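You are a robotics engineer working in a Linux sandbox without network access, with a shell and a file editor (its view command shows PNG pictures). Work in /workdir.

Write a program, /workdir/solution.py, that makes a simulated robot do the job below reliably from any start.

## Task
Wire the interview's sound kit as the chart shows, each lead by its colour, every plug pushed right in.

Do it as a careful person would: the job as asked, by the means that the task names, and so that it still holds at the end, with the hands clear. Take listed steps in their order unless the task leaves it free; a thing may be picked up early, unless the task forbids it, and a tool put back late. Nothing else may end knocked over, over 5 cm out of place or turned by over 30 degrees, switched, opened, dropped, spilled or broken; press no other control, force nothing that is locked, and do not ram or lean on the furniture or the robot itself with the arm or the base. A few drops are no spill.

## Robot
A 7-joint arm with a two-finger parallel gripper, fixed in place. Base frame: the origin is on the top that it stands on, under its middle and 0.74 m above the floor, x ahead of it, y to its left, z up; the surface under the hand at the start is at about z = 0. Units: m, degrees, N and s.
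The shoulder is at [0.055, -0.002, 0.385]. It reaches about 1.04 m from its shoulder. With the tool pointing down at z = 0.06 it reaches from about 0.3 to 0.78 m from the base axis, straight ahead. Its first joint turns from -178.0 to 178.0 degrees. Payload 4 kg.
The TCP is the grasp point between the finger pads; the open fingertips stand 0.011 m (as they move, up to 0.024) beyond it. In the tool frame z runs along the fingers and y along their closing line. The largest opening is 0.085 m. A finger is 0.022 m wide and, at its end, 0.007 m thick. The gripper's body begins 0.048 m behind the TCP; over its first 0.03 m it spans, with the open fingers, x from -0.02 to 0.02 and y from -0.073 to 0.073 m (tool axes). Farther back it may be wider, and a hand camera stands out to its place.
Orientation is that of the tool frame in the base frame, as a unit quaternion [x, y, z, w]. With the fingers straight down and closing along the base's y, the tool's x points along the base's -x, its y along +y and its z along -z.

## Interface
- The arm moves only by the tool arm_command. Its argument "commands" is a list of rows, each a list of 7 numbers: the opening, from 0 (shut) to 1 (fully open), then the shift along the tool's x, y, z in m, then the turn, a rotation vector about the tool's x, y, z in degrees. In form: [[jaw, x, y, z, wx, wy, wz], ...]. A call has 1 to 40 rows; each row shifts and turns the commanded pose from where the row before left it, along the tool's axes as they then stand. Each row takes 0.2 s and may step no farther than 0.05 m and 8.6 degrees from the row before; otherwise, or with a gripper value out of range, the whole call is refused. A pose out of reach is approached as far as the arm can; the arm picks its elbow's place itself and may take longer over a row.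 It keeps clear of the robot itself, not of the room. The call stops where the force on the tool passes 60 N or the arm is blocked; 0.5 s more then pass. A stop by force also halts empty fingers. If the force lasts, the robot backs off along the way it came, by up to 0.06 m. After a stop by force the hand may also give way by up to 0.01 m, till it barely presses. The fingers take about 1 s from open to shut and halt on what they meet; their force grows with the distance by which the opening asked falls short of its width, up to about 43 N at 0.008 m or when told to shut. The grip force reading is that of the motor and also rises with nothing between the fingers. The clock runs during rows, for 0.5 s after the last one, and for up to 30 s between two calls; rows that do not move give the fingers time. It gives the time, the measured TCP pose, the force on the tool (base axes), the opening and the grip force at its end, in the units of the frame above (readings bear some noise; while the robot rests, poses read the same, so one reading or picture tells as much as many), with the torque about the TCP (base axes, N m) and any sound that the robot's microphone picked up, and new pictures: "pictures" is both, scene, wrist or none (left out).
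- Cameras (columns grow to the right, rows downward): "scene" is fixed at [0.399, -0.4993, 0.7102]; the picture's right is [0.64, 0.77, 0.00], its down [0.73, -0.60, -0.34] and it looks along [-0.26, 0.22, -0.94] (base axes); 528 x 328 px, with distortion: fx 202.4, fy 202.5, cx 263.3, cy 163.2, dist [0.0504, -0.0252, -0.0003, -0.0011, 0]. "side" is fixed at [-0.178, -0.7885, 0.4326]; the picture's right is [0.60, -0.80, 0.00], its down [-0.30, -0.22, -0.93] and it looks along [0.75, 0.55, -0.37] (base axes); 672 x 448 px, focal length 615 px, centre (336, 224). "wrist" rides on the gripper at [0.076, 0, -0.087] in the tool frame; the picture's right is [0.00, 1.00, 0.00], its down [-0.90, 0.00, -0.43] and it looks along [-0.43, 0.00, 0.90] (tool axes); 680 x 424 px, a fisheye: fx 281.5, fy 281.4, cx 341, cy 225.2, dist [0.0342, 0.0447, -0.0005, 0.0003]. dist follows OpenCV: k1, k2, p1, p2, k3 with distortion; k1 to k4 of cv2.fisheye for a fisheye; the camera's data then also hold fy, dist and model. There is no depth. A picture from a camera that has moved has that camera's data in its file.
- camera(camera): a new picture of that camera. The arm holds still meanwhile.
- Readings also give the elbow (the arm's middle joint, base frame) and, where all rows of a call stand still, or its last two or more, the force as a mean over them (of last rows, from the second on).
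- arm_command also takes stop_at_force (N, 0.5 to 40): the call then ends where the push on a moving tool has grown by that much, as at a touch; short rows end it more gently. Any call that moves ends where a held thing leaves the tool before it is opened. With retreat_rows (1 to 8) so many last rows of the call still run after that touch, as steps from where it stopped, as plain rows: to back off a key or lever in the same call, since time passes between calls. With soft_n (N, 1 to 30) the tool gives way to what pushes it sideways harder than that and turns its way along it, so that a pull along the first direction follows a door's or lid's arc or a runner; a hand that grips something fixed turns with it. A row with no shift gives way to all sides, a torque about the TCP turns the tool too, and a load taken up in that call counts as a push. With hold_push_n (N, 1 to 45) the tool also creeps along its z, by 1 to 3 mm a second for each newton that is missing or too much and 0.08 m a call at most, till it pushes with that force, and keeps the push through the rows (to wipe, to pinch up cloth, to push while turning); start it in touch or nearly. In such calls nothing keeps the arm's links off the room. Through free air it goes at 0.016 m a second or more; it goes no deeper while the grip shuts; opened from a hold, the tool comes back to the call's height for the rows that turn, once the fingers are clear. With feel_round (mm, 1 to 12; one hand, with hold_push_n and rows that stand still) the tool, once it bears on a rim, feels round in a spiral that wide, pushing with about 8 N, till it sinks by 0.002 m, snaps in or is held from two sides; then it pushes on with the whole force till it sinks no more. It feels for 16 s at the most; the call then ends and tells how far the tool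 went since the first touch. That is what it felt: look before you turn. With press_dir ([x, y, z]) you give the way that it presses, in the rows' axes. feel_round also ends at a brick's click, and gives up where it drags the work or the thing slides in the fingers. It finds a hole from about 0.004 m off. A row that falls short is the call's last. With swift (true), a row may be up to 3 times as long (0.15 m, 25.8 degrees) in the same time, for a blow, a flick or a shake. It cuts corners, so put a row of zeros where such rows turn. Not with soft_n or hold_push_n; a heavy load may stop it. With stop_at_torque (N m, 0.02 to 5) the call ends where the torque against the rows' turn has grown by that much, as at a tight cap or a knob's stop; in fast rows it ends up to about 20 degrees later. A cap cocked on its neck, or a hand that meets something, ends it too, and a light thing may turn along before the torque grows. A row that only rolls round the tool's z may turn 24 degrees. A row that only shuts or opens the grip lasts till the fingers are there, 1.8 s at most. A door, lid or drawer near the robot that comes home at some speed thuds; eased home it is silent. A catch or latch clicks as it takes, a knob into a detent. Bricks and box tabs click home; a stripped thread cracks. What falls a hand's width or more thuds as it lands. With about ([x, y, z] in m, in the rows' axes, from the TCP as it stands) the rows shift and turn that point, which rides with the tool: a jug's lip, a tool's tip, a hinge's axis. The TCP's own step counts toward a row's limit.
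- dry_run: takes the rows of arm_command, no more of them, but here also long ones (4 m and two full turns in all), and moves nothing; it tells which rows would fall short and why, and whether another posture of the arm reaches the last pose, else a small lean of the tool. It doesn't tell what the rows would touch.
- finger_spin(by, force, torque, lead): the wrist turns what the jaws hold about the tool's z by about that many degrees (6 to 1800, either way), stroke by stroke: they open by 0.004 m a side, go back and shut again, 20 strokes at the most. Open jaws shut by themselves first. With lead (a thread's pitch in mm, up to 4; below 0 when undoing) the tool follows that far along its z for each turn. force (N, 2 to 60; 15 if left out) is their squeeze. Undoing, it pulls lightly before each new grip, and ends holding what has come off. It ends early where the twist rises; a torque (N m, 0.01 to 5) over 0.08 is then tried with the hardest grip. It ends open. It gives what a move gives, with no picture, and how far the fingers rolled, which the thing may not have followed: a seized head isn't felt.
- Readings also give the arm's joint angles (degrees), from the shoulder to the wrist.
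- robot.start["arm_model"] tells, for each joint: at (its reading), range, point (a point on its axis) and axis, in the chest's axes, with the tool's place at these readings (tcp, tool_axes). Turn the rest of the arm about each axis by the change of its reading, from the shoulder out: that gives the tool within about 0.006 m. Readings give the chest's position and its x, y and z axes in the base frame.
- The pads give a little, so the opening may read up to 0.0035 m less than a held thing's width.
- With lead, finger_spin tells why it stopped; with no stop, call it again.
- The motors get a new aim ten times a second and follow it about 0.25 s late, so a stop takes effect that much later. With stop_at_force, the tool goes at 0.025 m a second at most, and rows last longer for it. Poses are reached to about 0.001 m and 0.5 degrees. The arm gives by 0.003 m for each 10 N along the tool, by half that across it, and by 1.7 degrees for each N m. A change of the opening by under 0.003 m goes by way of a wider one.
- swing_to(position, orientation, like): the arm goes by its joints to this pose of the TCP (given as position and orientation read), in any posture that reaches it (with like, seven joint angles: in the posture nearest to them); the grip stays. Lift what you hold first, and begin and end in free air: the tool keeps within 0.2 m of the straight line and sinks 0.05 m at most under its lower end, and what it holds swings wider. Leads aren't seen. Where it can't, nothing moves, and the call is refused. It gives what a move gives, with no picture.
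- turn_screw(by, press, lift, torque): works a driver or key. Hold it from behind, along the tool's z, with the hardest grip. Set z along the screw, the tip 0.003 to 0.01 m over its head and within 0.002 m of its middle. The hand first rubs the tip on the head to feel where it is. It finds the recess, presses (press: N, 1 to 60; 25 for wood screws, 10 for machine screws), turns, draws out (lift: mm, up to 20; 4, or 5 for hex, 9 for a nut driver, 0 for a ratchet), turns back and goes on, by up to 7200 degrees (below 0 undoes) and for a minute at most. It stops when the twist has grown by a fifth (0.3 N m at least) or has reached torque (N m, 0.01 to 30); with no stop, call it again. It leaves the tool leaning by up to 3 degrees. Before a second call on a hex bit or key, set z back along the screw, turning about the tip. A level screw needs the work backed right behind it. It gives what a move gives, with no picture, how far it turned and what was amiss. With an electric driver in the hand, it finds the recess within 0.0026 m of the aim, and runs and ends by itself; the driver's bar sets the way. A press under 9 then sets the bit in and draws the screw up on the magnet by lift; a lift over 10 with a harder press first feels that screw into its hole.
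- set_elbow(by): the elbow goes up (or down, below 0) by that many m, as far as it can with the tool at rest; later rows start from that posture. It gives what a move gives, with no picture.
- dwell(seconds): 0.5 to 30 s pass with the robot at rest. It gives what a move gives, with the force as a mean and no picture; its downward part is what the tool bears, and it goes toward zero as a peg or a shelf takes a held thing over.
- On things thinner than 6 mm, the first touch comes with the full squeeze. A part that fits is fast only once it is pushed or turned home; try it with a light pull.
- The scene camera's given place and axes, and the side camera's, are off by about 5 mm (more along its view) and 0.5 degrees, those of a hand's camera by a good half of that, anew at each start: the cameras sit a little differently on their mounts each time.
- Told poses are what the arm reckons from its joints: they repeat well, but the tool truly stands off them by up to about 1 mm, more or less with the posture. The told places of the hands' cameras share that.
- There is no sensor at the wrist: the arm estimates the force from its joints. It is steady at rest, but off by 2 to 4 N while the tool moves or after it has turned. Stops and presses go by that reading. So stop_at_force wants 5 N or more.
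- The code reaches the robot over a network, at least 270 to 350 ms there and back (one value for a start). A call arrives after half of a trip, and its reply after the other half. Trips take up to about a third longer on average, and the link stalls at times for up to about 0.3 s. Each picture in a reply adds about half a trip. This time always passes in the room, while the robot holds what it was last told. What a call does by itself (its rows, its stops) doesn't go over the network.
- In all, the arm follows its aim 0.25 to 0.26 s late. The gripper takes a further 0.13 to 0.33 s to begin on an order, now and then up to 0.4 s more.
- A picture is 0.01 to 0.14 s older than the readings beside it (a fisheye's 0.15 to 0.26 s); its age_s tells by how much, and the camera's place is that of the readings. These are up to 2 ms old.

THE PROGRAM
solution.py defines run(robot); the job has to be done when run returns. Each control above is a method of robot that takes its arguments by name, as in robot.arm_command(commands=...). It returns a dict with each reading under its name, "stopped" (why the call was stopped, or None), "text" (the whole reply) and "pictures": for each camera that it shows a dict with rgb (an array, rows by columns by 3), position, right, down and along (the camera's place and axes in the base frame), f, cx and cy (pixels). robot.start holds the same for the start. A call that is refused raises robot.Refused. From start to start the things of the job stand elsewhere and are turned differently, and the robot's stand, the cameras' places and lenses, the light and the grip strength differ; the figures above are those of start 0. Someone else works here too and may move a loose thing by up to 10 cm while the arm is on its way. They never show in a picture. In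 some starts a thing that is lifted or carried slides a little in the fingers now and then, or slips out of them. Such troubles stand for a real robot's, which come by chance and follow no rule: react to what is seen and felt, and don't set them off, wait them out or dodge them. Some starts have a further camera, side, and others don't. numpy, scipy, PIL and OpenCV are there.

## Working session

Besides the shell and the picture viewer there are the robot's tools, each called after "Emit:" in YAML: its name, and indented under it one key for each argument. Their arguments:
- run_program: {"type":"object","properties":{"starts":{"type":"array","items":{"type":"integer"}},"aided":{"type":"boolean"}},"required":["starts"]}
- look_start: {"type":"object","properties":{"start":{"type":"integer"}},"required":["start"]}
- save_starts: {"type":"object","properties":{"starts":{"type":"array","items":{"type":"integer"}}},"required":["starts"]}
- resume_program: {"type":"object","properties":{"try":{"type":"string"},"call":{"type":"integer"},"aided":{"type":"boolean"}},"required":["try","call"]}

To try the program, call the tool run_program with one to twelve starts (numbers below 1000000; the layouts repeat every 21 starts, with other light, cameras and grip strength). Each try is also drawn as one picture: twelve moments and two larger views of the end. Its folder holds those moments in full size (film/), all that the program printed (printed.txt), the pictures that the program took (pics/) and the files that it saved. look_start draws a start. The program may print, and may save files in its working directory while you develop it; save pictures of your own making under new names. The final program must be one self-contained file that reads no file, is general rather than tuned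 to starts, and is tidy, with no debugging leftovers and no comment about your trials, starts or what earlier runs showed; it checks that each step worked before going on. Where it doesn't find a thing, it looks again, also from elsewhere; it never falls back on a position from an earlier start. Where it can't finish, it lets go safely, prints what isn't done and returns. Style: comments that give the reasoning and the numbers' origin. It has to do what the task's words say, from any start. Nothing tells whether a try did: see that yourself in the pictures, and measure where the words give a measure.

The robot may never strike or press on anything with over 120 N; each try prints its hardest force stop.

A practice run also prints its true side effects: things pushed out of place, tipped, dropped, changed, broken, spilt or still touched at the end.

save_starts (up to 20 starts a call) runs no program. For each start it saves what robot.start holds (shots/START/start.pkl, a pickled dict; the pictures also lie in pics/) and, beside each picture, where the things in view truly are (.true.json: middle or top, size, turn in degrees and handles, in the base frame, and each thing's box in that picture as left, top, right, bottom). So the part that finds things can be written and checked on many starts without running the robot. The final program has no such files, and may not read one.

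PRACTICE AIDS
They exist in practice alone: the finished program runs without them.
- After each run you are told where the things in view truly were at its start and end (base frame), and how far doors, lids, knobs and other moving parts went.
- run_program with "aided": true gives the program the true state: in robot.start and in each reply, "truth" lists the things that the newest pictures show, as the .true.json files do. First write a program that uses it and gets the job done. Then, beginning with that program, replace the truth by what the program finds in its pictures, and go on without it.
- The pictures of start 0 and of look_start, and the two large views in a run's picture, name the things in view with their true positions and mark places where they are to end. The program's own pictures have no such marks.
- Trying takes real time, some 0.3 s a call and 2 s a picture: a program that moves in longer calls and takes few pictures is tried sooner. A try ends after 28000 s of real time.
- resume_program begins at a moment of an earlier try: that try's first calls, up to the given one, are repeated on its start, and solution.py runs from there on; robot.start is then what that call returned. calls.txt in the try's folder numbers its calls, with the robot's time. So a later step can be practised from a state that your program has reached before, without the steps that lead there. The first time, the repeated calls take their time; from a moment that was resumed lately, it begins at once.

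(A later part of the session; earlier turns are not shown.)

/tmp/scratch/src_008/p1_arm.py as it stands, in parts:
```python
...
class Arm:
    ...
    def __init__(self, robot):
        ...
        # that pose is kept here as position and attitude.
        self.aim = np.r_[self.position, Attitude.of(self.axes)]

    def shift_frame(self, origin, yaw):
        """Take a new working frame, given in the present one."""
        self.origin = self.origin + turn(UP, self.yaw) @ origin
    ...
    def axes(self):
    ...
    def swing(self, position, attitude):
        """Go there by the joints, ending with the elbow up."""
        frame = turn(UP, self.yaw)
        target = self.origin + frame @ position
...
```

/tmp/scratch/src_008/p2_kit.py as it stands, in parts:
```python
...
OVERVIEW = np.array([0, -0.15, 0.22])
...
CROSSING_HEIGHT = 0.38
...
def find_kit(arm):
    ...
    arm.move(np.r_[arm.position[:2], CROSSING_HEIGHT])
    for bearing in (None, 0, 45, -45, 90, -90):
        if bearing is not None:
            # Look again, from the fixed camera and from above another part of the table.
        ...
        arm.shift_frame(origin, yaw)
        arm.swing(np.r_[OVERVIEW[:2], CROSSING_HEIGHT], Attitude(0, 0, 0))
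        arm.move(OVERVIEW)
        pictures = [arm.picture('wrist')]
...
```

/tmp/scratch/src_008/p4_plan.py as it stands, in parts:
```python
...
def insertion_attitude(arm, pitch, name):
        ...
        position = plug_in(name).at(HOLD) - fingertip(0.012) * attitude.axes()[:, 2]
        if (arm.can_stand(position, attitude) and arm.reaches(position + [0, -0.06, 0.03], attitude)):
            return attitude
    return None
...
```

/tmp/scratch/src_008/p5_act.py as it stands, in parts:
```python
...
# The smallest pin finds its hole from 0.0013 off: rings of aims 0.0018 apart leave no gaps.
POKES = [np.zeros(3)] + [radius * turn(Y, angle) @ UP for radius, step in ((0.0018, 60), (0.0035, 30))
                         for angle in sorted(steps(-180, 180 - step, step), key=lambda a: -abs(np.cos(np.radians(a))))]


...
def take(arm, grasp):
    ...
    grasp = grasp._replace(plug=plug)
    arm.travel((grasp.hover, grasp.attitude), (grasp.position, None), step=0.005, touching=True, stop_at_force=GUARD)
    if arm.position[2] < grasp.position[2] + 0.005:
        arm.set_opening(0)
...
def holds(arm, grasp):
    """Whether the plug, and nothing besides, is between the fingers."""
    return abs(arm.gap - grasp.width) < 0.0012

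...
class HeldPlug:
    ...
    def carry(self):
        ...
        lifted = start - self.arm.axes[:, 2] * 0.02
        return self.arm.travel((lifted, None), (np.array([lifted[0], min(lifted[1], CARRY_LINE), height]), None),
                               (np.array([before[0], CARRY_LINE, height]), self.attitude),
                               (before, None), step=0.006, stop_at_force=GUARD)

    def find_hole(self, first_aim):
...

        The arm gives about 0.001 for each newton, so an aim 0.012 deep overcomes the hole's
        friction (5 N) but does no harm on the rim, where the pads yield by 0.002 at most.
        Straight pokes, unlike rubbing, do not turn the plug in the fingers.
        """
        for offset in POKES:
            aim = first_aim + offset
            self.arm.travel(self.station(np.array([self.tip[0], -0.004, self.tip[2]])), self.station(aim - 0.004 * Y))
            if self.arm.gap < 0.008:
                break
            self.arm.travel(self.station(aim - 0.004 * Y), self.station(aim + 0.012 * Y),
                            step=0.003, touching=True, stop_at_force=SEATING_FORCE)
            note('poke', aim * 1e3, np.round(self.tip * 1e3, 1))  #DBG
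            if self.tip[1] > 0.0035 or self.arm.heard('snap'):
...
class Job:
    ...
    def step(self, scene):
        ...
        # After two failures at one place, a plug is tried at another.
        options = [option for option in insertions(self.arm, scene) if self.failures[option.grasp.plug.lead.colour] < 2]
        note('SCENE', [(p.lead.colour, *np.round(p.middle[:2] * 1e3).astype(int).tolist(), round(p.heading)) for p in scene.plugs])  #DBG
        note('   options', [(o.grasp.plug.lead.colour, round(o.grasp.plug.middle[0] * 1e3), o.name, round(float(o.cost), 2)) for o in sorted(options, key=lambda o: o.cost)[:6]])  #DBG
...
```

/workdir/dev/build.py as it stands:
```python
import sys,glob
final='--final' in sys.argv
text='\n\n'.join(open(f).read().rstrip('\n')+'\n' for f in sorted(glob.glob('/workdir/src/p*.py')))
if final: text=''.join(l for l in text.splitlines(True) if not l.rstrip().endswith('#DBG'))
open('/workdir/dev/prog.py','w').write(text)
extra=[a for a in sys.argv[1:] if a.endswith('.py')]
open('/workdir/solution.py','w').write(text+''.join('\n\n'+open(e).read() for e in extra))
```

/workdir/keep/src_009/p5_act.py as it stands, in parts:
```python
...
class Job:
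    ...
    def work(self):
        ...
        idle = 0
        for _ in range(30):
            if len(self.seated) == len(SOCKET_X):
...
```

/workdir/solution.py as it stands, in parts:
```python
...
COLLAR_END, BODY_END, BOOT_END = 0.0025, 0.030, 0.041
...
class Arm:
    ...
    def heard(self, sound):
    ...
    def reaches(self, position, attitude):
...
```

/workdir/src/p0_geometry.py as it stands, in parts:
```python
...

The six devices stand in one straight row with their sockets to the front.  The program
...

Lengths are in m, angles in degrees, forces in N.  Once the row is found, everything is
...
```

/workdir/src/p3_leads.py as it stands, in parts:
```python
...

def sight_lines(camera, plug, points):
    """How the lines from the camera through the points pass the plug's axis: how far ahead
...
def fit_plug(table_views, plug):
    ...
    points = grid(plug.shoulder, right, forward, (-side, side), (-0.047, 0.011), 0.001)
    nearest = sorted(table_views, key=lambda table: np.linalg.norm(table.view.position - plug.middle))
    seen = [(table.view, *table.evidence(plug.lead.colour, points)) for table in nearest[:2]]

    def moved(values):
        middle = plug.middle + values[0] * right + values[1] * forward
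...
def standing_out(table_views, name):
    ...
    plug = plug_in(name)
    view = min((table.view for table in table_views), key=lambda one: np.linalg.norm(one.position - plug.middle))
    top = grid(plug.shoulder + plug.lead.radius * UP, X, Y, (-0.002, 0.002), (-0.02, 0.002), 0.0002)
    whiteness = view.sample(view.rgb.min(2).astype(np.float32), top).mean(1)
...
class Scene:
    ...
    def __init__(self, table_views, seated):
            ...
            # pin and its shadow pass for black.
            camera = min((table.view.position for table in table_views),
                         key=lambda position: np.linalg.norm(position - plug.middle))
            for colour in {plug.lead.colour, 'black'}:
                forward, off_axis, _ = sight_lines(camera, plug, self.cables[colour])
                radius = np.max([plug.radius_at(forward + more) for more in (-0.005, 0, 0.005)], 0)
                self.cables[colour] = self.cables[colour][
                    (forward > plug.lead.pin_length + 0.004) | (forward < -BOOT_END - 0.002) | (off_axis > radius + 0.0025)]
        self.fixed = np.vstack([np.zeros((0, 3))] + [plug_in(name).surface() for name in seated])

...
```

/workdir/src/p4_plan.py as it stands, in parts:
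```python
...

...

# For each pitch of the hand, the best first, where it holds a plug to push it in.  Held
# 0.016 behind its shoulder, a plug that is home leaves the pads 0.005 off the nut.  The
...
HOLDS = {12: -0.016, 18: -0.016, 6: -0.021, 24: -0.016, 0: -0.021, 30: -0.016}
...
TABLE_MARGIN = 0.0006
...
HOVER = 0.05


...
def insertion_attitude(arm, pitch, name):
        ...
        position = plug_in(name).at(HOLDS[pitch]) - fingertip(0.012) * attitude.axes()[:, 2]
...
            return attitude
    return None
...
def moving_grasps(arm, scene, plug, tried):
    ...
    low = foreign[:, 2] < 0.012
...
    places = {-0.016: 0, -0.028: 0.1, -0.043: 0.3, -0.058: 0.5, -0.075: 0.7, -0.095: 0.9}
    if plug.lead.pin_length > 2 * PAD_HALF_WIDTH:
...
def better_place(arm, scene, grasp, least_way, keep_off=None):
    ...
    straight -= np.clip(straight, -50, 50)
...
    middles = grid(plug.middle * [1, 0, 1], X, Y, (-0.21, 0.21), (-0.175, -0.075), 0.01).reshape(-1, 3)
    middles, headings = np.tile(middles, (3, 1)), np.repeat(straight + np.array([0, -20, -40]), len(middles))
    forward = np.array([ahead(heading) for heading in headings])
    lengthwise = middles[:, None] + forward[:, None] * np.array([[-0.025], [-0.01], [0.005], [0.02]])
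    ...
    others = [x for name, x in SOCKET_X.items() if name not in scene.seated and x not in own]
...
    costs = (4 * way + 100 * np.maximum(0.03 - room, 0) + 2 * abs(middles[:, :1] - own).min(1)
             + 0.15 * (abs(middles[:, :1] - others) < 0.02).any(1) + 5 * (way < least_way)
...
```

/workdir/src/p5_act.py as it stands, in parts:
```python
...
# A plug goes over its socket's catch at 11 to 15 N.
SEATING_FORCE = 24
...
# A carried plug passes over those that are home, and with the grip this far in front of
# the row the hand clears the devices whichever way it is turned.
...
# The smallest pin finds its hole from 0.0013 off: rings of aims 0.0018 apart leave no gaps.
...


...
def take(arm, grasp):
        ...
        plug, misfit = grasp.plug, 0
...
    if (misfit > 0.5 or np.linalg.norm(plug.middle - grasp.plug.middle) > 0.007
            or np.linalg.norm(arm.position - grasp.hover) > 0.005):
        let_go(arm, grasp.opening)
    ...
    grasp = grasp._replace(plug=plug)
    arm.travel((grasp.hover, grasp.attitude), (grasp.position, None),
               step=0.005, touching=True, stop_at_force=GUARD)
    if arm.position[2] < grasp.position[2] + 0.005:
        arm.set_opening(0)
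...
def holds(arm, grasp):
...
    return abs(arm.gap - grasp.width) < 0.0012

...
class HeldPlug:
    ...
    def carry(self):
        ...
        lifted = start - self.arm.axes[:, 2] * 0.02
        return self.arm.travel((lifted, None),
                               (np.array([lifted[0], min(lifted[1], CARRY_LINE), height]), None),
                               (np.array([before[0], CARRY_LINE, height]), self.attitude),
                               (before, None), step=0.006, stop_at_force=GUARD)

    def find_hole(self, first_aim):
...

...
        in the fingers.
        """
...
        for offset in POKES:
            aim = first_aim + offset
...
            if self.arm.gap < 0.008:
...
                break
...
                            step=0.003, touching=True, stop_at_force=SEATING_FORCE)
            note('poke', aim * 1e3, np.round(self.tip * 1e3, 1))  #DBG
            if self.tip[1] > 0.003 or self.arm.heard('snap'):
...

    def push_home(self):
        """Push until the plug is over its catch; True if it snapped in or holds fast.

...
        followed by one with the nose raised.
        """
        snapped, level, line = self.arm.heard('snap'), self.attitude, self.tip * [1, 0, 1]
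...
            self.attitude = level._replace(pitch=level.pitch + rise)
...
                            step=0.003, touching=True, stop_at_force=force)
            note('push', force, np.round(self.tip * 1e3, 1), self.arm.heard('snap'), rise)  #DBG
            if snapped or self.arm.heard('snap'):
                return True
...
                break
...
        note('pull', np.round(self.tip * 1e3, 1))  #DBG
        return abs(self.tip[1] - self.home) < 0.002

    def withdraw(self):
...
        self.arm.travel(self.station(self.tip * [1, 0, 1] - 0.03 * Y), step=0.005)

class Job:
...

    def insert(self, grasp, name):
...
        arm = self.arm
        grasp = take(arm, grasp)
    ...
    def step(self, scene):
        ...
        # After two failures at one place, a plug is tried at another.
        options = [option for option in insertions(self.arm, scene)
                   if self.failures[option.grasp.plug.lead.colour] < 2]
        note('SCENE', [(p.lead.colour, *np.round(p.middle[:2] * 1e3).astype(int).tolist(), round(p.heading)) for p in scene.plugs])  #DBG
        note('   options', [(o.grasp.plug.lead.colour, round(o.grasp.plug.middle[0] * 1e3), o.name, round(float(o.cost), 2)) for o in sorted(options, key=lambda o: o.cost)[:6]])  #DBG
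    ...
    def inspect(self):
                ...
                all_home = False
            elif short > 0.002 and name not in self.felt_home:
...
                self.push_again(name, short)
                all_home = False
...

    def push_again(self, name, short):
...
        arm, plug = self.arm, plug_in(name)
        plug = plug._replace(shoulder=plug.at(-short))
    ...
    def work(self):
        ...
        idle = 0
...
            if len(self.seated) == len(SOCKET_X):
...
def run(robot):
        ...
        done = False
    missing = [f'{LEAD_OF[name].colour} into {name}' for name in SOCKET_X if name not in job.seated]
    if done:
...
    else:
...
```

```bash
cd /workdir && python3 - <<'E'
def sub(p, old, new):
    s=open(p).read()
    assert s.count(old)==1, (p, old, s.count(old))
    open(p,'w').write(s.replace(old,new))

sub('src/p0_geometry.py', '''The six devices stand in one straight row with their sockets to the front.  The program
finds that row, calibrates the hand camera on its sockets, and then takes the leads in the
chart's order: it looks for a plug, grips it from above, pushes it into its socket and
checks that it is home.  Plugs that lie awkwardly are first moved to a better place.
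''', '''The six devices stand in one straight row with their sockets to the front.  The program
finds that row and calibrates the hand camera on its sockets.  Then, step by step, it
surveys the table, grips the plug that is easiest to get and pushes it into its socket
until it snaps.  Plugs that lie awkwardly are first moved to a better place.  At the end
it looks at all ten, and mends what has come loose.
''')

p='src/p5_act.py'
s=open(p).read()
old=s[s.index("    def push_home(self):"):s.index("    def withdraw(self):")]
sub(p, old, '''    def push_home(self):
        """Push until the plug is over its catch; True if it snapped in or holds fast.

        A plug whose cable lies over another lead is gripped a few degrees nose down, and a
        push bends the hand the same way.  The pin then jams, so a push that stalls is
        followed by one with the nose raised.
        """
        snapped, level, line = self.arm.heard('snap'), self.attitude, self.tip * [1, 0, 1]
        for rise, force in PUSHES:
            self.attitude = level._replace(pitch=level.pitch + rise)
            beyond_home = line + (self.home + ARM_GIVE * force) * Y
            self.arm.travel(self.station(line + self.tip[1] * Y), self.station(beyond_home),
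                            step=0.003, touching=True, stop_at_force=force)
            note('push', force, np.round(self.tip * 1e3, 1), self.arm.heard('snap'), rise)  #DBG
            if snapped or self.arm.heard('snap'):
                return True
            if self.tip[1] > self.home - 0.0015:
                break
        # Without the sound, a pull that only the catch withstands tells.
        self.arm.travel(self.station(line + (self.home - 7 * ARM_GIVE) * Y), step=0.002, touching=True)
        note('pull', np.round(self.tip * 1e3, 1))  #DBG
        return abs(self.tip[1] - self.home) < 0.002

''')
sub(p, '''SEATING_FORCE = 24
''', '''SEATING_FORCE = 24
# The pushes on one plug, as (how far its nose is raised, force).
PUSHES = ((0, SEATING_FORCE), (3, SEATING_FORCE), (6, SEATING_FORCE), (4, SEATING_FORCE + 10))
# Arm and pads together give about this much for each newton on a plug.
ARM_GIVE = 0.001
''')
sub(p, '''POKES = [np.zeros(3)] + [radius * turn(Y, angle) @ UP for radius, step in ((0.0018, 60), (0.0035, 30))
                         for angle in sorted(steps(-180, 180 - step, step), key=lambda a: -abs(np.cos(np.radians(a))))]
''', '''# Between the pads a plug can tilt but not swerve, so aims above and below come first.
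POKES = [np.zeros(3)] + [aim for radius, step in ((0.0018, 60), (0.0035, 30)) for aim in sorted(
    (radius * turn(Y, angle) @ UP for angle in steps(0, 360 - step, step)), key=lambda one: abs(one[0]))]
# Ten insertions, and five retries or moves to spare for each.
STEP_LIMIT = 60
''')
sub(p, '''        The arm gives about 0.001 for each newton, so an aim 0.012 deep overcomes the hole's
        friction (5 N) but does no harm on the rim, where the pads yield by 0.002 at most.
        Straight pokes, unlike rubbing, do not turn the plug in the fingers.
        """
        for offset in POKES:
            aim = first_aim + offset
            self.arm.travel(self.station(np.array([self.tip[0], -0.004, self.tip[2]])), self.station(aim - 0.004 * Y))
            if self.arm.gap < 0.008:
                break
            self.arm.travel(self.station(aim - 0.004 * Y), self.station(aim + 0.012 * Y),
                            step=0.003, touching=True, stop_at_force=SEATING_FORCE)
''', '''        A poke of 12 N overcomes the hole's friction (5 N) but does no harm on the rim, where
        the pads yield by under 0.003.  Straight pokes, unlike rubbing, do not turn the plug
        in the fingers.
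        """
        clear = -0.004 * Y
        for offset in POKES:
            aim = first_aim + offset
            self.arm.travel(self.station(self.tip * [1, 0, 1] + clear), self.station(aim + clear))
            if self.arm.gap < 0.008:
                # No plug's body is that thin: it has been lost.
                break
            self.arm.travel(self.station(aim + clear), self.station(aim + 12 * ARM_GIVE * Y),
                            step=0.003, touching=True, stop_at_force=SEATING_FORCE)
''')
sub(p, "for _ in range(30):", "for _ in range(STEP_LIMIT):")
sub(p, '''    arm.travel((grasp.hover, grasp.attitude), (grasp.position, None), step=0.005, touching=True, stop_at_force=GUARD)
''', '''    arm.travel((grasp.hover, grasp.attitude), (grasp.position, None),
               step=0.005, touching=True, stop_at_force=GUARD)
''')
sub(p, '''    if (misfit > 0.5 or np.linalg.norm(plug.middle - grasp.plug.middle) > 0.007
''', '''    # The room for the fingers was checked for the surveyed place only.
    if (misfit > 0.5 or np.linalg.norm(plug.middle - grasp.plug.middle) > 0.007
''')
sub(p, '''    """Whether the plug, and nothing besides, is between the fingers."""
''', '''    """Whether the plug, and not a cable (0.004 thick) as well, is between the fingers."""
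''')
sub(p, '''        return self.arm.travel((lifted, None), (np.array([lifted[0], min(lifted[1], CARRY_LINE), height]), None),
                               (np.array([before[0], CARRY_LINE, height]), self.attitude),
''', '''        return self.arm.travel((lifted, None),
                               (np.array([lifted[0], min(lifted[1], CARRY_LINE), height]), None),
                               (np.array([before[0], CARRY_LINE, height]), self.attitude),
''')
sub(p, '''    def withdraw(self):
''', '''    def withdraw(self):
        """Draw the pin straight back, clear of the socket."""
''')
sub(p, '''    def insert(self, grasp, name):
''', '''    def insert(self, grasp, name):
        """Put the plug into that socket; True if it is home."""
''')
sub(p, '''        options = [option for option in insertions(self.arm, scene) if self.failures[option.grasp.plug.lead.colour] < 2]
''', '''        options = [option for option in insertions(self.arm, scene)
                   if self.failures[option.grasp.plug.lead.colour] < 2]
''')
sub(p, '''    def push_again(self, name, short):
''', '''    def push_again(self, name, short):
        """Grip the plug that stands out of this socket by that much, and push it home."""
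''')
sub(p, '''            elif short > 0.002 and name not in self.felt_home:
''', '''            elif short > 0.002 and name not in self.felt_home:
                # Less would be within the picture's error; short of its catch, a plug stands out by 0.004.
''')
sub(p, '''    missing = [f'{LEAD_OF[name].colour} into {name}' for name in SOCKET_X if name not in job.seated]
    print('All ten plugs are home.' if done else f'Not done: {", ".join(missing) or "a plug is not fully home"}.')
''', '''    missing = [f'{LEAD_OF[name].colour} into {name}' for name in SOCKET_X if name not in job.seated]
    if done:
        print('All ten plugs are home.')
    else:
        print('Not done:', ', '.join(missing) or 'a plug may not be fully home')
''')

p='src/p4_plan.py'
sub(p, '''# For each pitch of the hand, the best first,''', '''# Choices are ranked by costs, in which 1 stands for about one more step of work.

# For each pitch of the hand, the best first,''')
sub(p, '''TABLE_MARGIN = 0.0006
HOVER = 0.05
''', '''# The fingertips go as low as the arm's accuracy lets them, to get well below a plug's middle.
TABLE_MARGIN = 0.0006
# From this far back along the fingers, the hand camera sees the whole plug.
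HOVER = 0.05
''')
sub(p, '''        if (arm.can_stand(position, attitude) and arm.reaches(position + [0, -0.06, 0.03], attitude)):
''', '''        # The carry ends with a glide from farther out and higher up.
        if arm.can_stand(position, attitude) and arm.reaches(position + [0, -0.06, 0.03], attitude):
''')
sub(p, '''    places = {-0.016: 0, -0.028: 0.1,''', '''    # Where to grip, each with its cost: on the body, on the boot, and ever farther down the cable.
    places = {-0.016: 0, -0.028: 0.1,''')
sub(p, '''    middles = grid(plug.middle * [1, 0, 1], X, Y,''', '''    # Places are sought in the strip from which a plug is easily carried to its socket.
    middles = grid(plug.middle * [1, 0, 1], X, Y,''')
sub(p, '''    costs = (4 * way + 100''', '''    # Best is a short way to a place with 0.03 of room for the fingers, before the plug's own
    # socket and not before another.
    costs = (4 * way + 100''')
E
python3 dev/build.py --final && (python3 -m pyflakes solution.py 2>&1 | head); awk 'length>112{print FILENAME": "FNR": "length}' solution.py; wc -l solution.py; python3 - <<'E'
import sys; sys.path.insert(0,'/workdir')
import numpy as np, ast, re
import solution as S
print(np.round(np.array(S.POKES)[:,::2]*1e3,1).tolist())
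src=open('/workdir/solution.py').read()
tree=ast.parse(src)
names=[n.name for n in ast.walk(tree) if isinstance(n,(ast.FunctionDef,ast.ClassDef))]+[t.id for n in tree.body if isinstance(n,ast.Assign) for x in n.targets for t in ast.walk(x) if isinstance(t,ast.Name)]
print('unused:',[n for n in names if len(re.findall(r'\b'+n+r'\b',src))<2])
print('note' in re.findall(r'\bnote\b',src), 'open(' in src, 'DBG' in src)
E
```

```text
python3.13: No module named pyflakes
solution.py: 675: 113
solution.py: 767: 124
solution.py: 958: 114
1307 solution.py
[[0.0, 0.0], [0.0, 1.8], [0.0, -1.8], [-1.6, -0.9], [-1.6, 0.9], [1.6, 0.9], [1.6, -0.9], [0.0, 3.5], [0.0, -3.5], [1.7, 3.0], [1.7, -3.0], [-1.8, -3.0], [-1.8, 3.0], [-3.0, -1.8], [-3.0, 1.8], [3.0, 1.8], [3.0, -1.7], [3.5, 0.0], [-3.5, -0.0]]
unused: []
False False False
```

```bash
cd /workdir && sed -n '675p;767p;958p' solution.py && python3 - <<'E'
def sub(p, old, new):
    s=open(p).read()
    assert s.count(old)==1, (p, old, s.count(old))
    open(p,'w').write(s.replace(old,new))
sub('src/p3_leads.py','''                self.cables[colour] = self.cables[colour][
                    (forward > plug.lead.pin_length + 0.004) | (forward < -BOOT_END - 0.002) | (off_axis > radius + 0.0025)]
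''','''                beyond_ends = (forward > plug.lead.pin_length + 0.004) | (forward < -BOOT_END - 0.002)
                self.cables[colour] = self.cables[colour][beyond_ends | (off_axis > radius + 0.0025)]
''')
sub('src/p3_leads.py','''    top = grid(plug.shoulder + plug.lead.radius * UP''','''    top = grid(plug.shoulder + plug.lead.radius * UP''')
sub('src/p3_leads.py','''    view = min((table.view for table in table_views), key=lambda one: np.linalg.norm(one.position - plug.middle))
''','''    view = nearest_first(table_views, plug)[0].view
''')
sub('src/p3_leads.py','''    nearest = sorted(table_views, key=lambda table: np.linalg.norm(table.view.position - plug.middle))
    seen = [(table.view, *table.evidence(plug.lead.colour, points)) for table in nearest[:2]]
''','''    seen = [(table.view, *table.evidence(plug.lead.colour, points))
            for table in nearest_first(table_views, plug)[:2]]
''')
sub('src/p3_leads.py','''            camera = min((table.view.position for table in table_views),
                         key=lambda position: np.linalg.norm(position - plug.middle))
''','''            camera = nearest_first(table_views, plug)[0].view.position
''')
sub('src/p3_leads.py','''def sight_lines(camera''','''def nearest_first(table_views, plug):
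    return sorted(table_views, key=lambda table: np.linalg.norm(table.view.position - plug.middle))


def sight_lines(camera''')
sub('src/p4_plan.py','''    middles, headings = np.tile(middles, (3, 1)), np.repeat(straight + np.array([0, -20, -40]), len(middles))
''','''    # Turned clockwise, the leaning hand has its wrist nearer to the robot.
    headings = np.repeat(straight + np.array([0, -20, -40]), len(middles))
    middles = np.tile(middles, (3, 1))
''')
E
cat > /tmp/scratch/extra.py <<'E'
def run(robot):
    global rough_kit
    real, calls = rough_kit, []
    def failing(views):
        r = real(views); calls.append(1); note('REAL', r[0], arm.origin + turn(UP, arm.yaw) @ r[1], r[2] + arm.yaw)
        return (0, None, None) if len(calls) < 6 else r
    rough_kit = failing
    arm = Arm(robot)
    print(find_kit(arm), np.round(arm.origin, 4), round(arm.yaw, 2))
E
python3 dev/build.py --final; awk 'length>112{print FILENAME": "FNR": "length}' solution.py; python3 dev/build.py /tmp/scratch/extra.py
```

```text
    view = min((table.view for table in table_views), key=lambda one: np.linalg.norm(one.position - plug.middle))
                    (forward > plug.lead.pin_length + 0.004) | (forward < -BOOT_END - 0.002) | (off_axis > radius + 0.0025)]
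        cost += 0.7 * any(other.plug is not plug and np.any(other.meets(home.surface())) for _, other, _ in found)
solution.py: 961: 114
```

Emit:
run_program:
  starts: [0,15]

```text
start 0: the program crashed; ended at 35 s after 15 calls; force stops 0; side effects: none; picture: runs/013_start0/film.png
truly, at the start (base frame, m): red lead middle [0.236, -0.363, 0.003]; red plug middle [0.226, -0.244, 0.007], turned -10.0 degrees; red plug middle [0.285, -0.254, 0.007], turned -10.0 degrees; yellow lead middle [0.357, -0.326, 0.003]; yellow plug middle [0.364, -0.206, 0.007], turned -18.0 degrees; yellow plug middle [0.421, -0.225, 0.007], turned -18.0 degrees; black lead middle [0.54, -0.308, 0.002]; black plug middle [0.493, -0.208, 0.006], turned 9.0 degrees; black plug middle [0.553, -0.198, 0.006], turned 9.0 degrees; blue lead middle [0.644, -0.4, 0.002]; blue plug middle [0.6, -0.297, 0.006], turned 7.0 degrees; blue plug middle [0.66, -0.29, 0.006], turned 7.0 degrees; green lead middle [0.894, -0.302, 0.002]; green plug middle [0.818, -0.22, 0.006], turned 27.0 degrees; green plug middle [0.871, -0.192, 0.006], turned 27.0 degrees
truly, at the end (base frame, m): red lead middle [0.236, -0.363, 0.003]; red plug middle [0.226, -0.244, 0.007], turned -10.0 degrees; red plug middle [0.285, -0.254, 0.007], turned -10.0 degrees; yellow lead middle [0.357, -0.326, 0.003]; yellow plug middle [0.364, -0.206, 0.007], turned -18.0 degrees; yellow plug middle [0.421, -0.225, 0.007], turned -18.0 degrees; black lead middle [0.54, -0.308, 0.002]; black plug middle [0.493, -0.208, 0.006], turned 9.0 degrees; black plug middle [0.553, -0.198, 0.006], turned 9.0 degrees; blue lead middle [0.644, -0.4, 0.002]; blue plug middle [0.6, -0.297, 0.006], turned 7.0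 degrees; blue plug middle [0.66, -0.29, 0.006], turned 7.0 degrees; green lead middle [0.894, -0.302, 0.002]; green plug middle [0.818, -0.22, 0.006], turned 27.0 degrees; green plug middle [0.871, -0.192, 0.006], turned 27.0 degrees
Traceback (most recent call last):
  File "solution.py", line 1352, in run
    print(find_kit(arm), np.round(arm.origin, 4), round(arm.yaw, 2))
          ~~~~~~~~^^^^^
  File "solution.py", line 548, in find_kit
    arm.swing(lookout, Attitude(bearing - arm.yaw, 0, 0))
    ~~~~~~~~~^^^^^^^^^^^^^^^^^^^^^^^^^^^^^^^^^^^^^^^^^^^^
  File "solution.py", line 337, in swing
    self.reply = self.robot.swing_to(
                 ~~~~~~~~~~~~~~~~~~~^
Refused: it found no way there; nothing moved

start 15: the program crashed; ended at 36 s after 15 calls; force stops 0; side effects: none; picture: runs/013_start15/film.png
truly, at the start (base frame, m): red lead middle [0.485, -0.048, 0.006]; red plug middle [0.364, -0.061, 0.007], turned 84.0 degrees; red plug middle [0.376, -0.004, 0.007], turned 81.0 degrees; yellow lead middle [0.535, 0.017, 0.004]; yellow plug middle [0.43, 0.068, 0.007], turned 51.0 degrees; yellow plug middle [0.461, 0.114, 0.007], turned 51.0 degrees; black lead middle [0.543, 0.119, 0.002]; black plug middle [0.465, 0.197, 0.006], turned 29.0 degrees; black plug middle [0.517, 0.226, 0.006], turned 29.0 degrees; blue lead middle [0.701, 0.267, 0.002]; blue plug middle [0.589, 0.267, 0.006], turned 74.0 degrees; blue plug middle [0.605, 0.324, 0.006], turned 74.0 degrees; green lead middle [0.82, 0.355, 0.002]; green plug middle [0.708, 0.35, 0.006], turned 77.0 degrees; green plug middle [0.721, 0.409, 0.006], turned 77.0 degrees
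truly, at the end (base frame, m): red lead middle [0.485, -0.048, 0.006]; red plug middle [0.364, -0.061, 0.007], turned 84.0 degrees; red plug middle [0.376, -0.004, 0.007], turned 81.0 degrees; yellow lead middle [0.535, 0.017, 0.004]; yellow plug middle [0.43, 0.068, 0.007], turned 51.0 degrees; yellow plug middle [0.461, 0.114, 0.007], turned 51.0 degrees; black lead middle [0.543, 0.119, 0.002]; black plug middle [0.465, 0.197, 0.006], turned 29.0 degrees; black plug middle [0.517, 0.226, 0.006], turned 29.0 degrees; blue lead middle [0.701, 0.267, 0.002]; blue plug middle [0.589, 0.267, 0.006], turned 74.0 degrees; blue plug middle [0.605, 0.324, 0.006], turned 74.0 degrees; green lead middle [0.82, 0.355, 0.002]; green plug middle [0.708, 0.35, 0.006], turned 77.0 degrees; green plug middle [0.721, 0.409, 0.006], turned 77.0 degrees
Traceback (most recent call last):
  File "solution.py", line 1352, in run
    print(find_kit(arm), np.round(arm.origin, 4), round(arm.yaw, 2))
          ~~~~~~~~^^^^^
  File "solution.py", line 548, in find_kit
    arm.swing(lookout, Attitude(bearing - arm.yaw, 0, 0))
    ~~~~~~~~~^^^^^^^^^^^^^^^^^^^^^^^^^^^^^^^^^^^^^^^^^^^^
  File "solution.py", line 337, in swing
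    self.reply = self.robot.swing_to(
                 ~~~~~~~~~~~~~~~~~~~^
Refused: it found no way there; nothing moved
```

```bash
cd /workdir && grep -hE "REAL|swing" runs/013_start0/log.txt runs/013_start15/log.txt | sed 's/  */ /g' | cut -c1-140; grep -h "^rough" runs/00[89]_*/log.txt | awk '{print $2}' | sort -n | tr '\n' ' '; echo; grep -h "^row" runs/00[89]_*/log.txt | awk '{print $2}' | sort -n | tr '\n' ' '; echo;  grep -h "^calib" runs/00[89]_*/log.txt | awk '{print $2"/"$3"/"$4}' | tr '\n' ' '
python3 - <<'E'
def sub(p, old, new):
    s=open(p).read()
    assert s.count(old)==1, (p, old, s.count(old))
    open(p,'w').write(s.replace(old,new))
sub('src/p1_arm.py','''        """Go there by the joints, ending with the elbow up."""
''','''        """Go there by the joints, ending with the elbow up; False if there is no way."""
''')
sub('src/p1_arm.py','''        self.reply = self.robot.swing_to(
            position=target.tolist(), like=[float(angle) for angle in like],
            orientation=Rotation.from_matrix(frame @ attitude.axes()).as_quat().tolist())
''','''        try:
            self.reply = self.robot.swing_to(
                position=target.tolist(), like=[float(angle) for angle in like],
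                orientation=Rotation.from_matrix(frame @ attitude.axes()).as_quat().tolist())
        except self.robot.Refused:
            note('   swing refused')  #DBG
            return False
''')
sub('src/p1_arm.py','''        self.aim = np.r_[self.position, Attitude.of(self.axes)]

    def set_opening''','''        self.aim = np.r_[self.position, Attitude.of(self.axes)]
        return not self.reply['stopped']

    def set_opening''')
sub('src/p2_kit.py','''    for bearing in (None, 0, 45, -45, 90, -90):
''','''    for bearing in (None, -30, 0, 30, 60, 15, -15, -60):
''')
sub('src/p2_kit.py','''        arm.swing(np.r_[OVERVIEW[:2], CROSSING_HEIGHT], Attitude(0, 0, 0))
''','''        if not arm.swing(np.r_[OVERVIEW[:2], CROSSING_HEIGHT], Attitude(0, 0, 0)):
            continue
''')
sub('src/p4_plan.py','''        cost += 0.7 * any(other.plug is not plug and np.any(other.meets(home.surface())) for _, other, _ in found)
''','''        cost += 0.7 * any(np.any(other.meets(home.surface()))
                          for _, other, _ in found if other.plug is not plug)
''')
E
cat > /tmp/scratch/extra.py <<'E'
def run(robot):
    global rough_kit, socket_row
    real, calls, row = rough_kit, [], socket_row
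    def failing(views):
        r = real(views); calls.append(1); note('REAL', r[0], arm.origin + turn(UP, arm.yaw) @ r[1], r[2] + arm.yaw)
        return (0, None, None) if len(calls) in (1, 2, 3, 4, 6, 7) else r
    rough_kit = failing
    socket_row = lambda view: row(view) if len(calls) > 5 else (0, None, None)
    arm = Arm(robot)
    print(find_kit(arm), np.round(arm.origin, 4), round(arm.yaw, 2))
E
python3 dev/build.py /tmp/scratch/extra.py
```

```text
REAL 0.3091 [ 0.43 -0.144 0. ] -6.0
 swing [ 0. 35. 0. 90. 0. 55. -90.] [-12.5, 13.8, -15.7, 96.3, 4.1, 70.5, -93.9] None
REAL 0.3974 [ 0.444 -0.144 0. ] 0.0
 swing [ 45. 35. 0. 90. 0. 55. -96.] [36.6, 16.7, -19.0, 92.7, 5.9, 71.6, -101.8] None
REAL 0.1052 [ 0.43 -0.144 0. ] 0.0
 swing [-45. 35. 0. 90. 0. 55. -84.] [-54.3, 15.7, -4.2, 93.1, 1.4, 71.4, -85.0] None
REAL 0.4265 [ 0.43 -0.13 0. ] -3.0
REAL 0.377 [0.43 0.22 0. ] 45.0
 swing [ 0. 35. 0. 90. 0. 55. -90.] [-12.7, 13.7, -15.9, 96.3, 4.1, 70.6, -94.2] None
REAL 0.3692 [0.43 0.22 0. ] 45.0
 swing [ 45. 35. 0. 90. 0. 55. -96.] [36.7, 16.8, -18.9, 92.5, 5.9, 71.8, -101.7] None
REAL 0.3198 [0.43 0.22 0. ] 45.0
 swing [-45. 35. 0. 90. 0. 55. -84.] [-55.7, 15.6, -5.9, 93.3, 1.6, 71.1, -85.3] None
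REAL 0.1028 [0.43 0.234 0. ] 45.0
0.2787 0.324 0.3426 0.3456 0.3544 0.3549 0.3579 0.362 0.3672 0.3688 0.3719 0.377 0.3805 0.397 0.4001 0.4049 0.4072 0.4079 0.4087 0.4199 0.4234 0.4237 0.4258 0.4277 
7.6793 7.7065 7.7081 7.7847 7.8176 7.8368 7.8921 7.9079 7.9083 7.9131 7.9206 7.9303 7.9316 7.9364 7.9415 7.9416 7.9473 7.9719 7.9772 7.9802 7.9808 7.9917 8.601 8.9475 
7/45/0.0223 7/46/0.0202 7/45/0.0227 7/46/0.0221 7/47/0.017 7/47/0.0176 7/46/0.0271 7/44/0.0206 7/45/0.0238 7/45/0.0177 7/45/0.0315 7/46/0.019 7/46/0.0167 7/46/0.0289 7/44/0.0183 7/47/0.0203 7/46/0.0306 7/46/0.0219 7/47/0.0174 7/45/0.0188 7/45/0.0244 7/42/0.0277 7/45/0.0211 7/45/0.02 
```

Emit:
run_program:
  starts: [0,15]

```text
start 0: the program ran to its end; ended at 95 s after 47 calls; force stops 0; side effects: none; picture: runs/014_start0/film.png
truly, at the start (base frame, m): red lead middle [0.236, -0.363, 0.003]; red plug middle [0.226, -0.244, 0.007], turned -10.0 degrees; red plug middle [0.285, -0.254, 0.007], turned -10.0 degrees; yellow lead middle [0.357, -0.326, 0.003]; yellow plug middle [0.364, -0.206, 0.007], turned -18.0 degrees; yellow plug middle [0.421, -0.225, 0.007], turned -18.0 degrees; black lead middle [0.54, -0.308, 0.002]; black plug middle [0.493, -0.208, 0.006], turned 9.0 degrees; black plug middle [0.553, -0.198, 0.006], turned 9.0 degrees; blue lead middle [0.644, -0.4, 0.002]; blue plug middle [0.6, -0.297, 0.006], turned 7.0 degrees; blue plug middle [0.66, -0.29, 0.006], turned 7.0 degrees; green lead middle [0.894, -0.302, 0.002]; green plug middle [0.818, -0.22, 0.006], turned 27.0 degrees; green plug middle [0.871, -0.192, 0.006], turned 27.0 degrees
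truly, at the end (base frame, m): red lead middle [0.236, -0.363, 0.003]; red plug middle [0.226, -0.244, 0.007], turned -10.0 degrees; red plug middle [0.285, -0.254, 0.007], turned -10.0 degrees; yellow lead middle [0.357, -0.326, 0.003]; yellow plug middle [0.364, -0.206, 0.007], turned -18.0 degrees; yellow plug middle [0.421, -0.225, 0.007], turned -18.0 degrees; black lead middle [0.54, -0.308, 0.002]; black plug middle [0.493, -0.208, 0.006], turned 9.0 degrees; black plug middle [0.553, -0.198, 0.006], turned 9.0 degrees; blue lead middle [0.644, -0.4, 0.002]; blue plug middle [0.6, -0.297, 0.006], turned 7.0 degrees; blue plug middle [0.66, -0.29, 0.006], turned 7.0 degrees; green lead middle [0.894, -0.302, 0.002]; green plug middle [0.818, -0.22, 0.006], turned 27.0 degrees; green plug middle [0.871, -0.192, 0.006], turned 27.0 degrees
True [ 0.4349 -0.145   0.    ] 0.03

start 15: the program ran to its end; ended at 67 s after 32 calls; force stops 0; side effects: none; picture: runs/014_start15/film.png
truly, at the start (base frame, m): red lead middle [0.485, -0.048, 0.006]; red plug middle [0.364, -0.061, 0.007], turned 84.0 degrees; red plug middle [0.376, -0.004, 0.007], turned 81.0 degrees; yellow lead middle [0.535, 0.017, 0.004]; yellow plug middle [0.43, 0.068, 0.007], turned 51.0 degrees; yellow plug middle [0.461, 0.114, 0.007], turned 51.0 degrees; black lead middle [0.543, 0.119, 0.002]; black plug middle [0.465, 0.197, 0.006], turned 29.0 degrees; black plug middle [0.517, 0.226, 0.006], turned 29.0 degrees; blue lead middle [0.701, 0.267, 0.002]; blue plug middle [0.589, 0.267, 0.006], turned 74.0 degrees; blue plug middle [0.605, 0.324, 0.006], turned 74.0 degrees; green lead middle [0.82, 0.355, 0.002]; green plug middle [0.708, 0.35, 0.006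], turned 77.0 degrees; green plug middle [0.721, 0.409, 0.006], turned 77.0 degrees
truly, at the end (base frame, m): red lead middle [0.485, -0.048, 0.006]; red plug middle [0.364, -0.061, 0.007], turned 84.0 degrees; red plug middle [0.376, -0.004, 0.007], turned 81.0 degrees; yellow lead middle [0.535, 0.017, 0.004]; yellow plug middle [0.43, 0.068, 0.007], turned 51.0 degrees; yellow plug middle [0.461, 0.114, 0.007], turned 51.0 degrees; black lead middle [0.543, 0.119, 0.002]; black plug middle [0.465, 0.197, 0.006], turned 29.0 degrees; black plug middle [0.517, 0.226, 0.006], turned 29.0 degrees; blue lead middle [0.701, 0.267, 0.002]; blue plug middle [0.589, 0.267, 0.006], turned 74.0 degrees; blue plug middle [0.605, 0.324, 0.006], turned 74.0 degrees; green lead middle [0.82, 0.355, 0.002]; green plug middle [0.708, 0.35, 0.006], turned 77.0 degrees; green plug middle [0.721, 0.409, 0.006], turned 77.0 degrees
False [0.43  0.234 0.   ] 45.0
```

```bash
cd /workdir && grep -hE "REAL|refused" runs/014_start15/log.txt | sed 's/  */ /g' | cut -c1-60; python3 dev/build.py; rm -rf keep/src_015; cp -r src keep/src_015; df -h /workdir | tail -1; du -sh runs
```

```text
REAL 0.377 [0.43 0.22 0. ] 45.0
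REAL 0.1637 [0.43 0.234 0. ] 45.0
REAL 0.3617 [0.43 0.22 0. ] 45.0
REAL 0.3612 [0.416 0.22 0. ] 45.0
REAL 0.1601 [0.43 0.234 0. ] 45.0
REAL 0.2189 [0.4201 0.2184 0. ] 45.0
REAL 0.3077 [0.4102 0.2283 0. ] 39.0
REAL 0.0698 [0.4201 0.2184 0. ] 48.0
/dev/vda        252G  6.8G   75G   9% /
5.3G	runs
```

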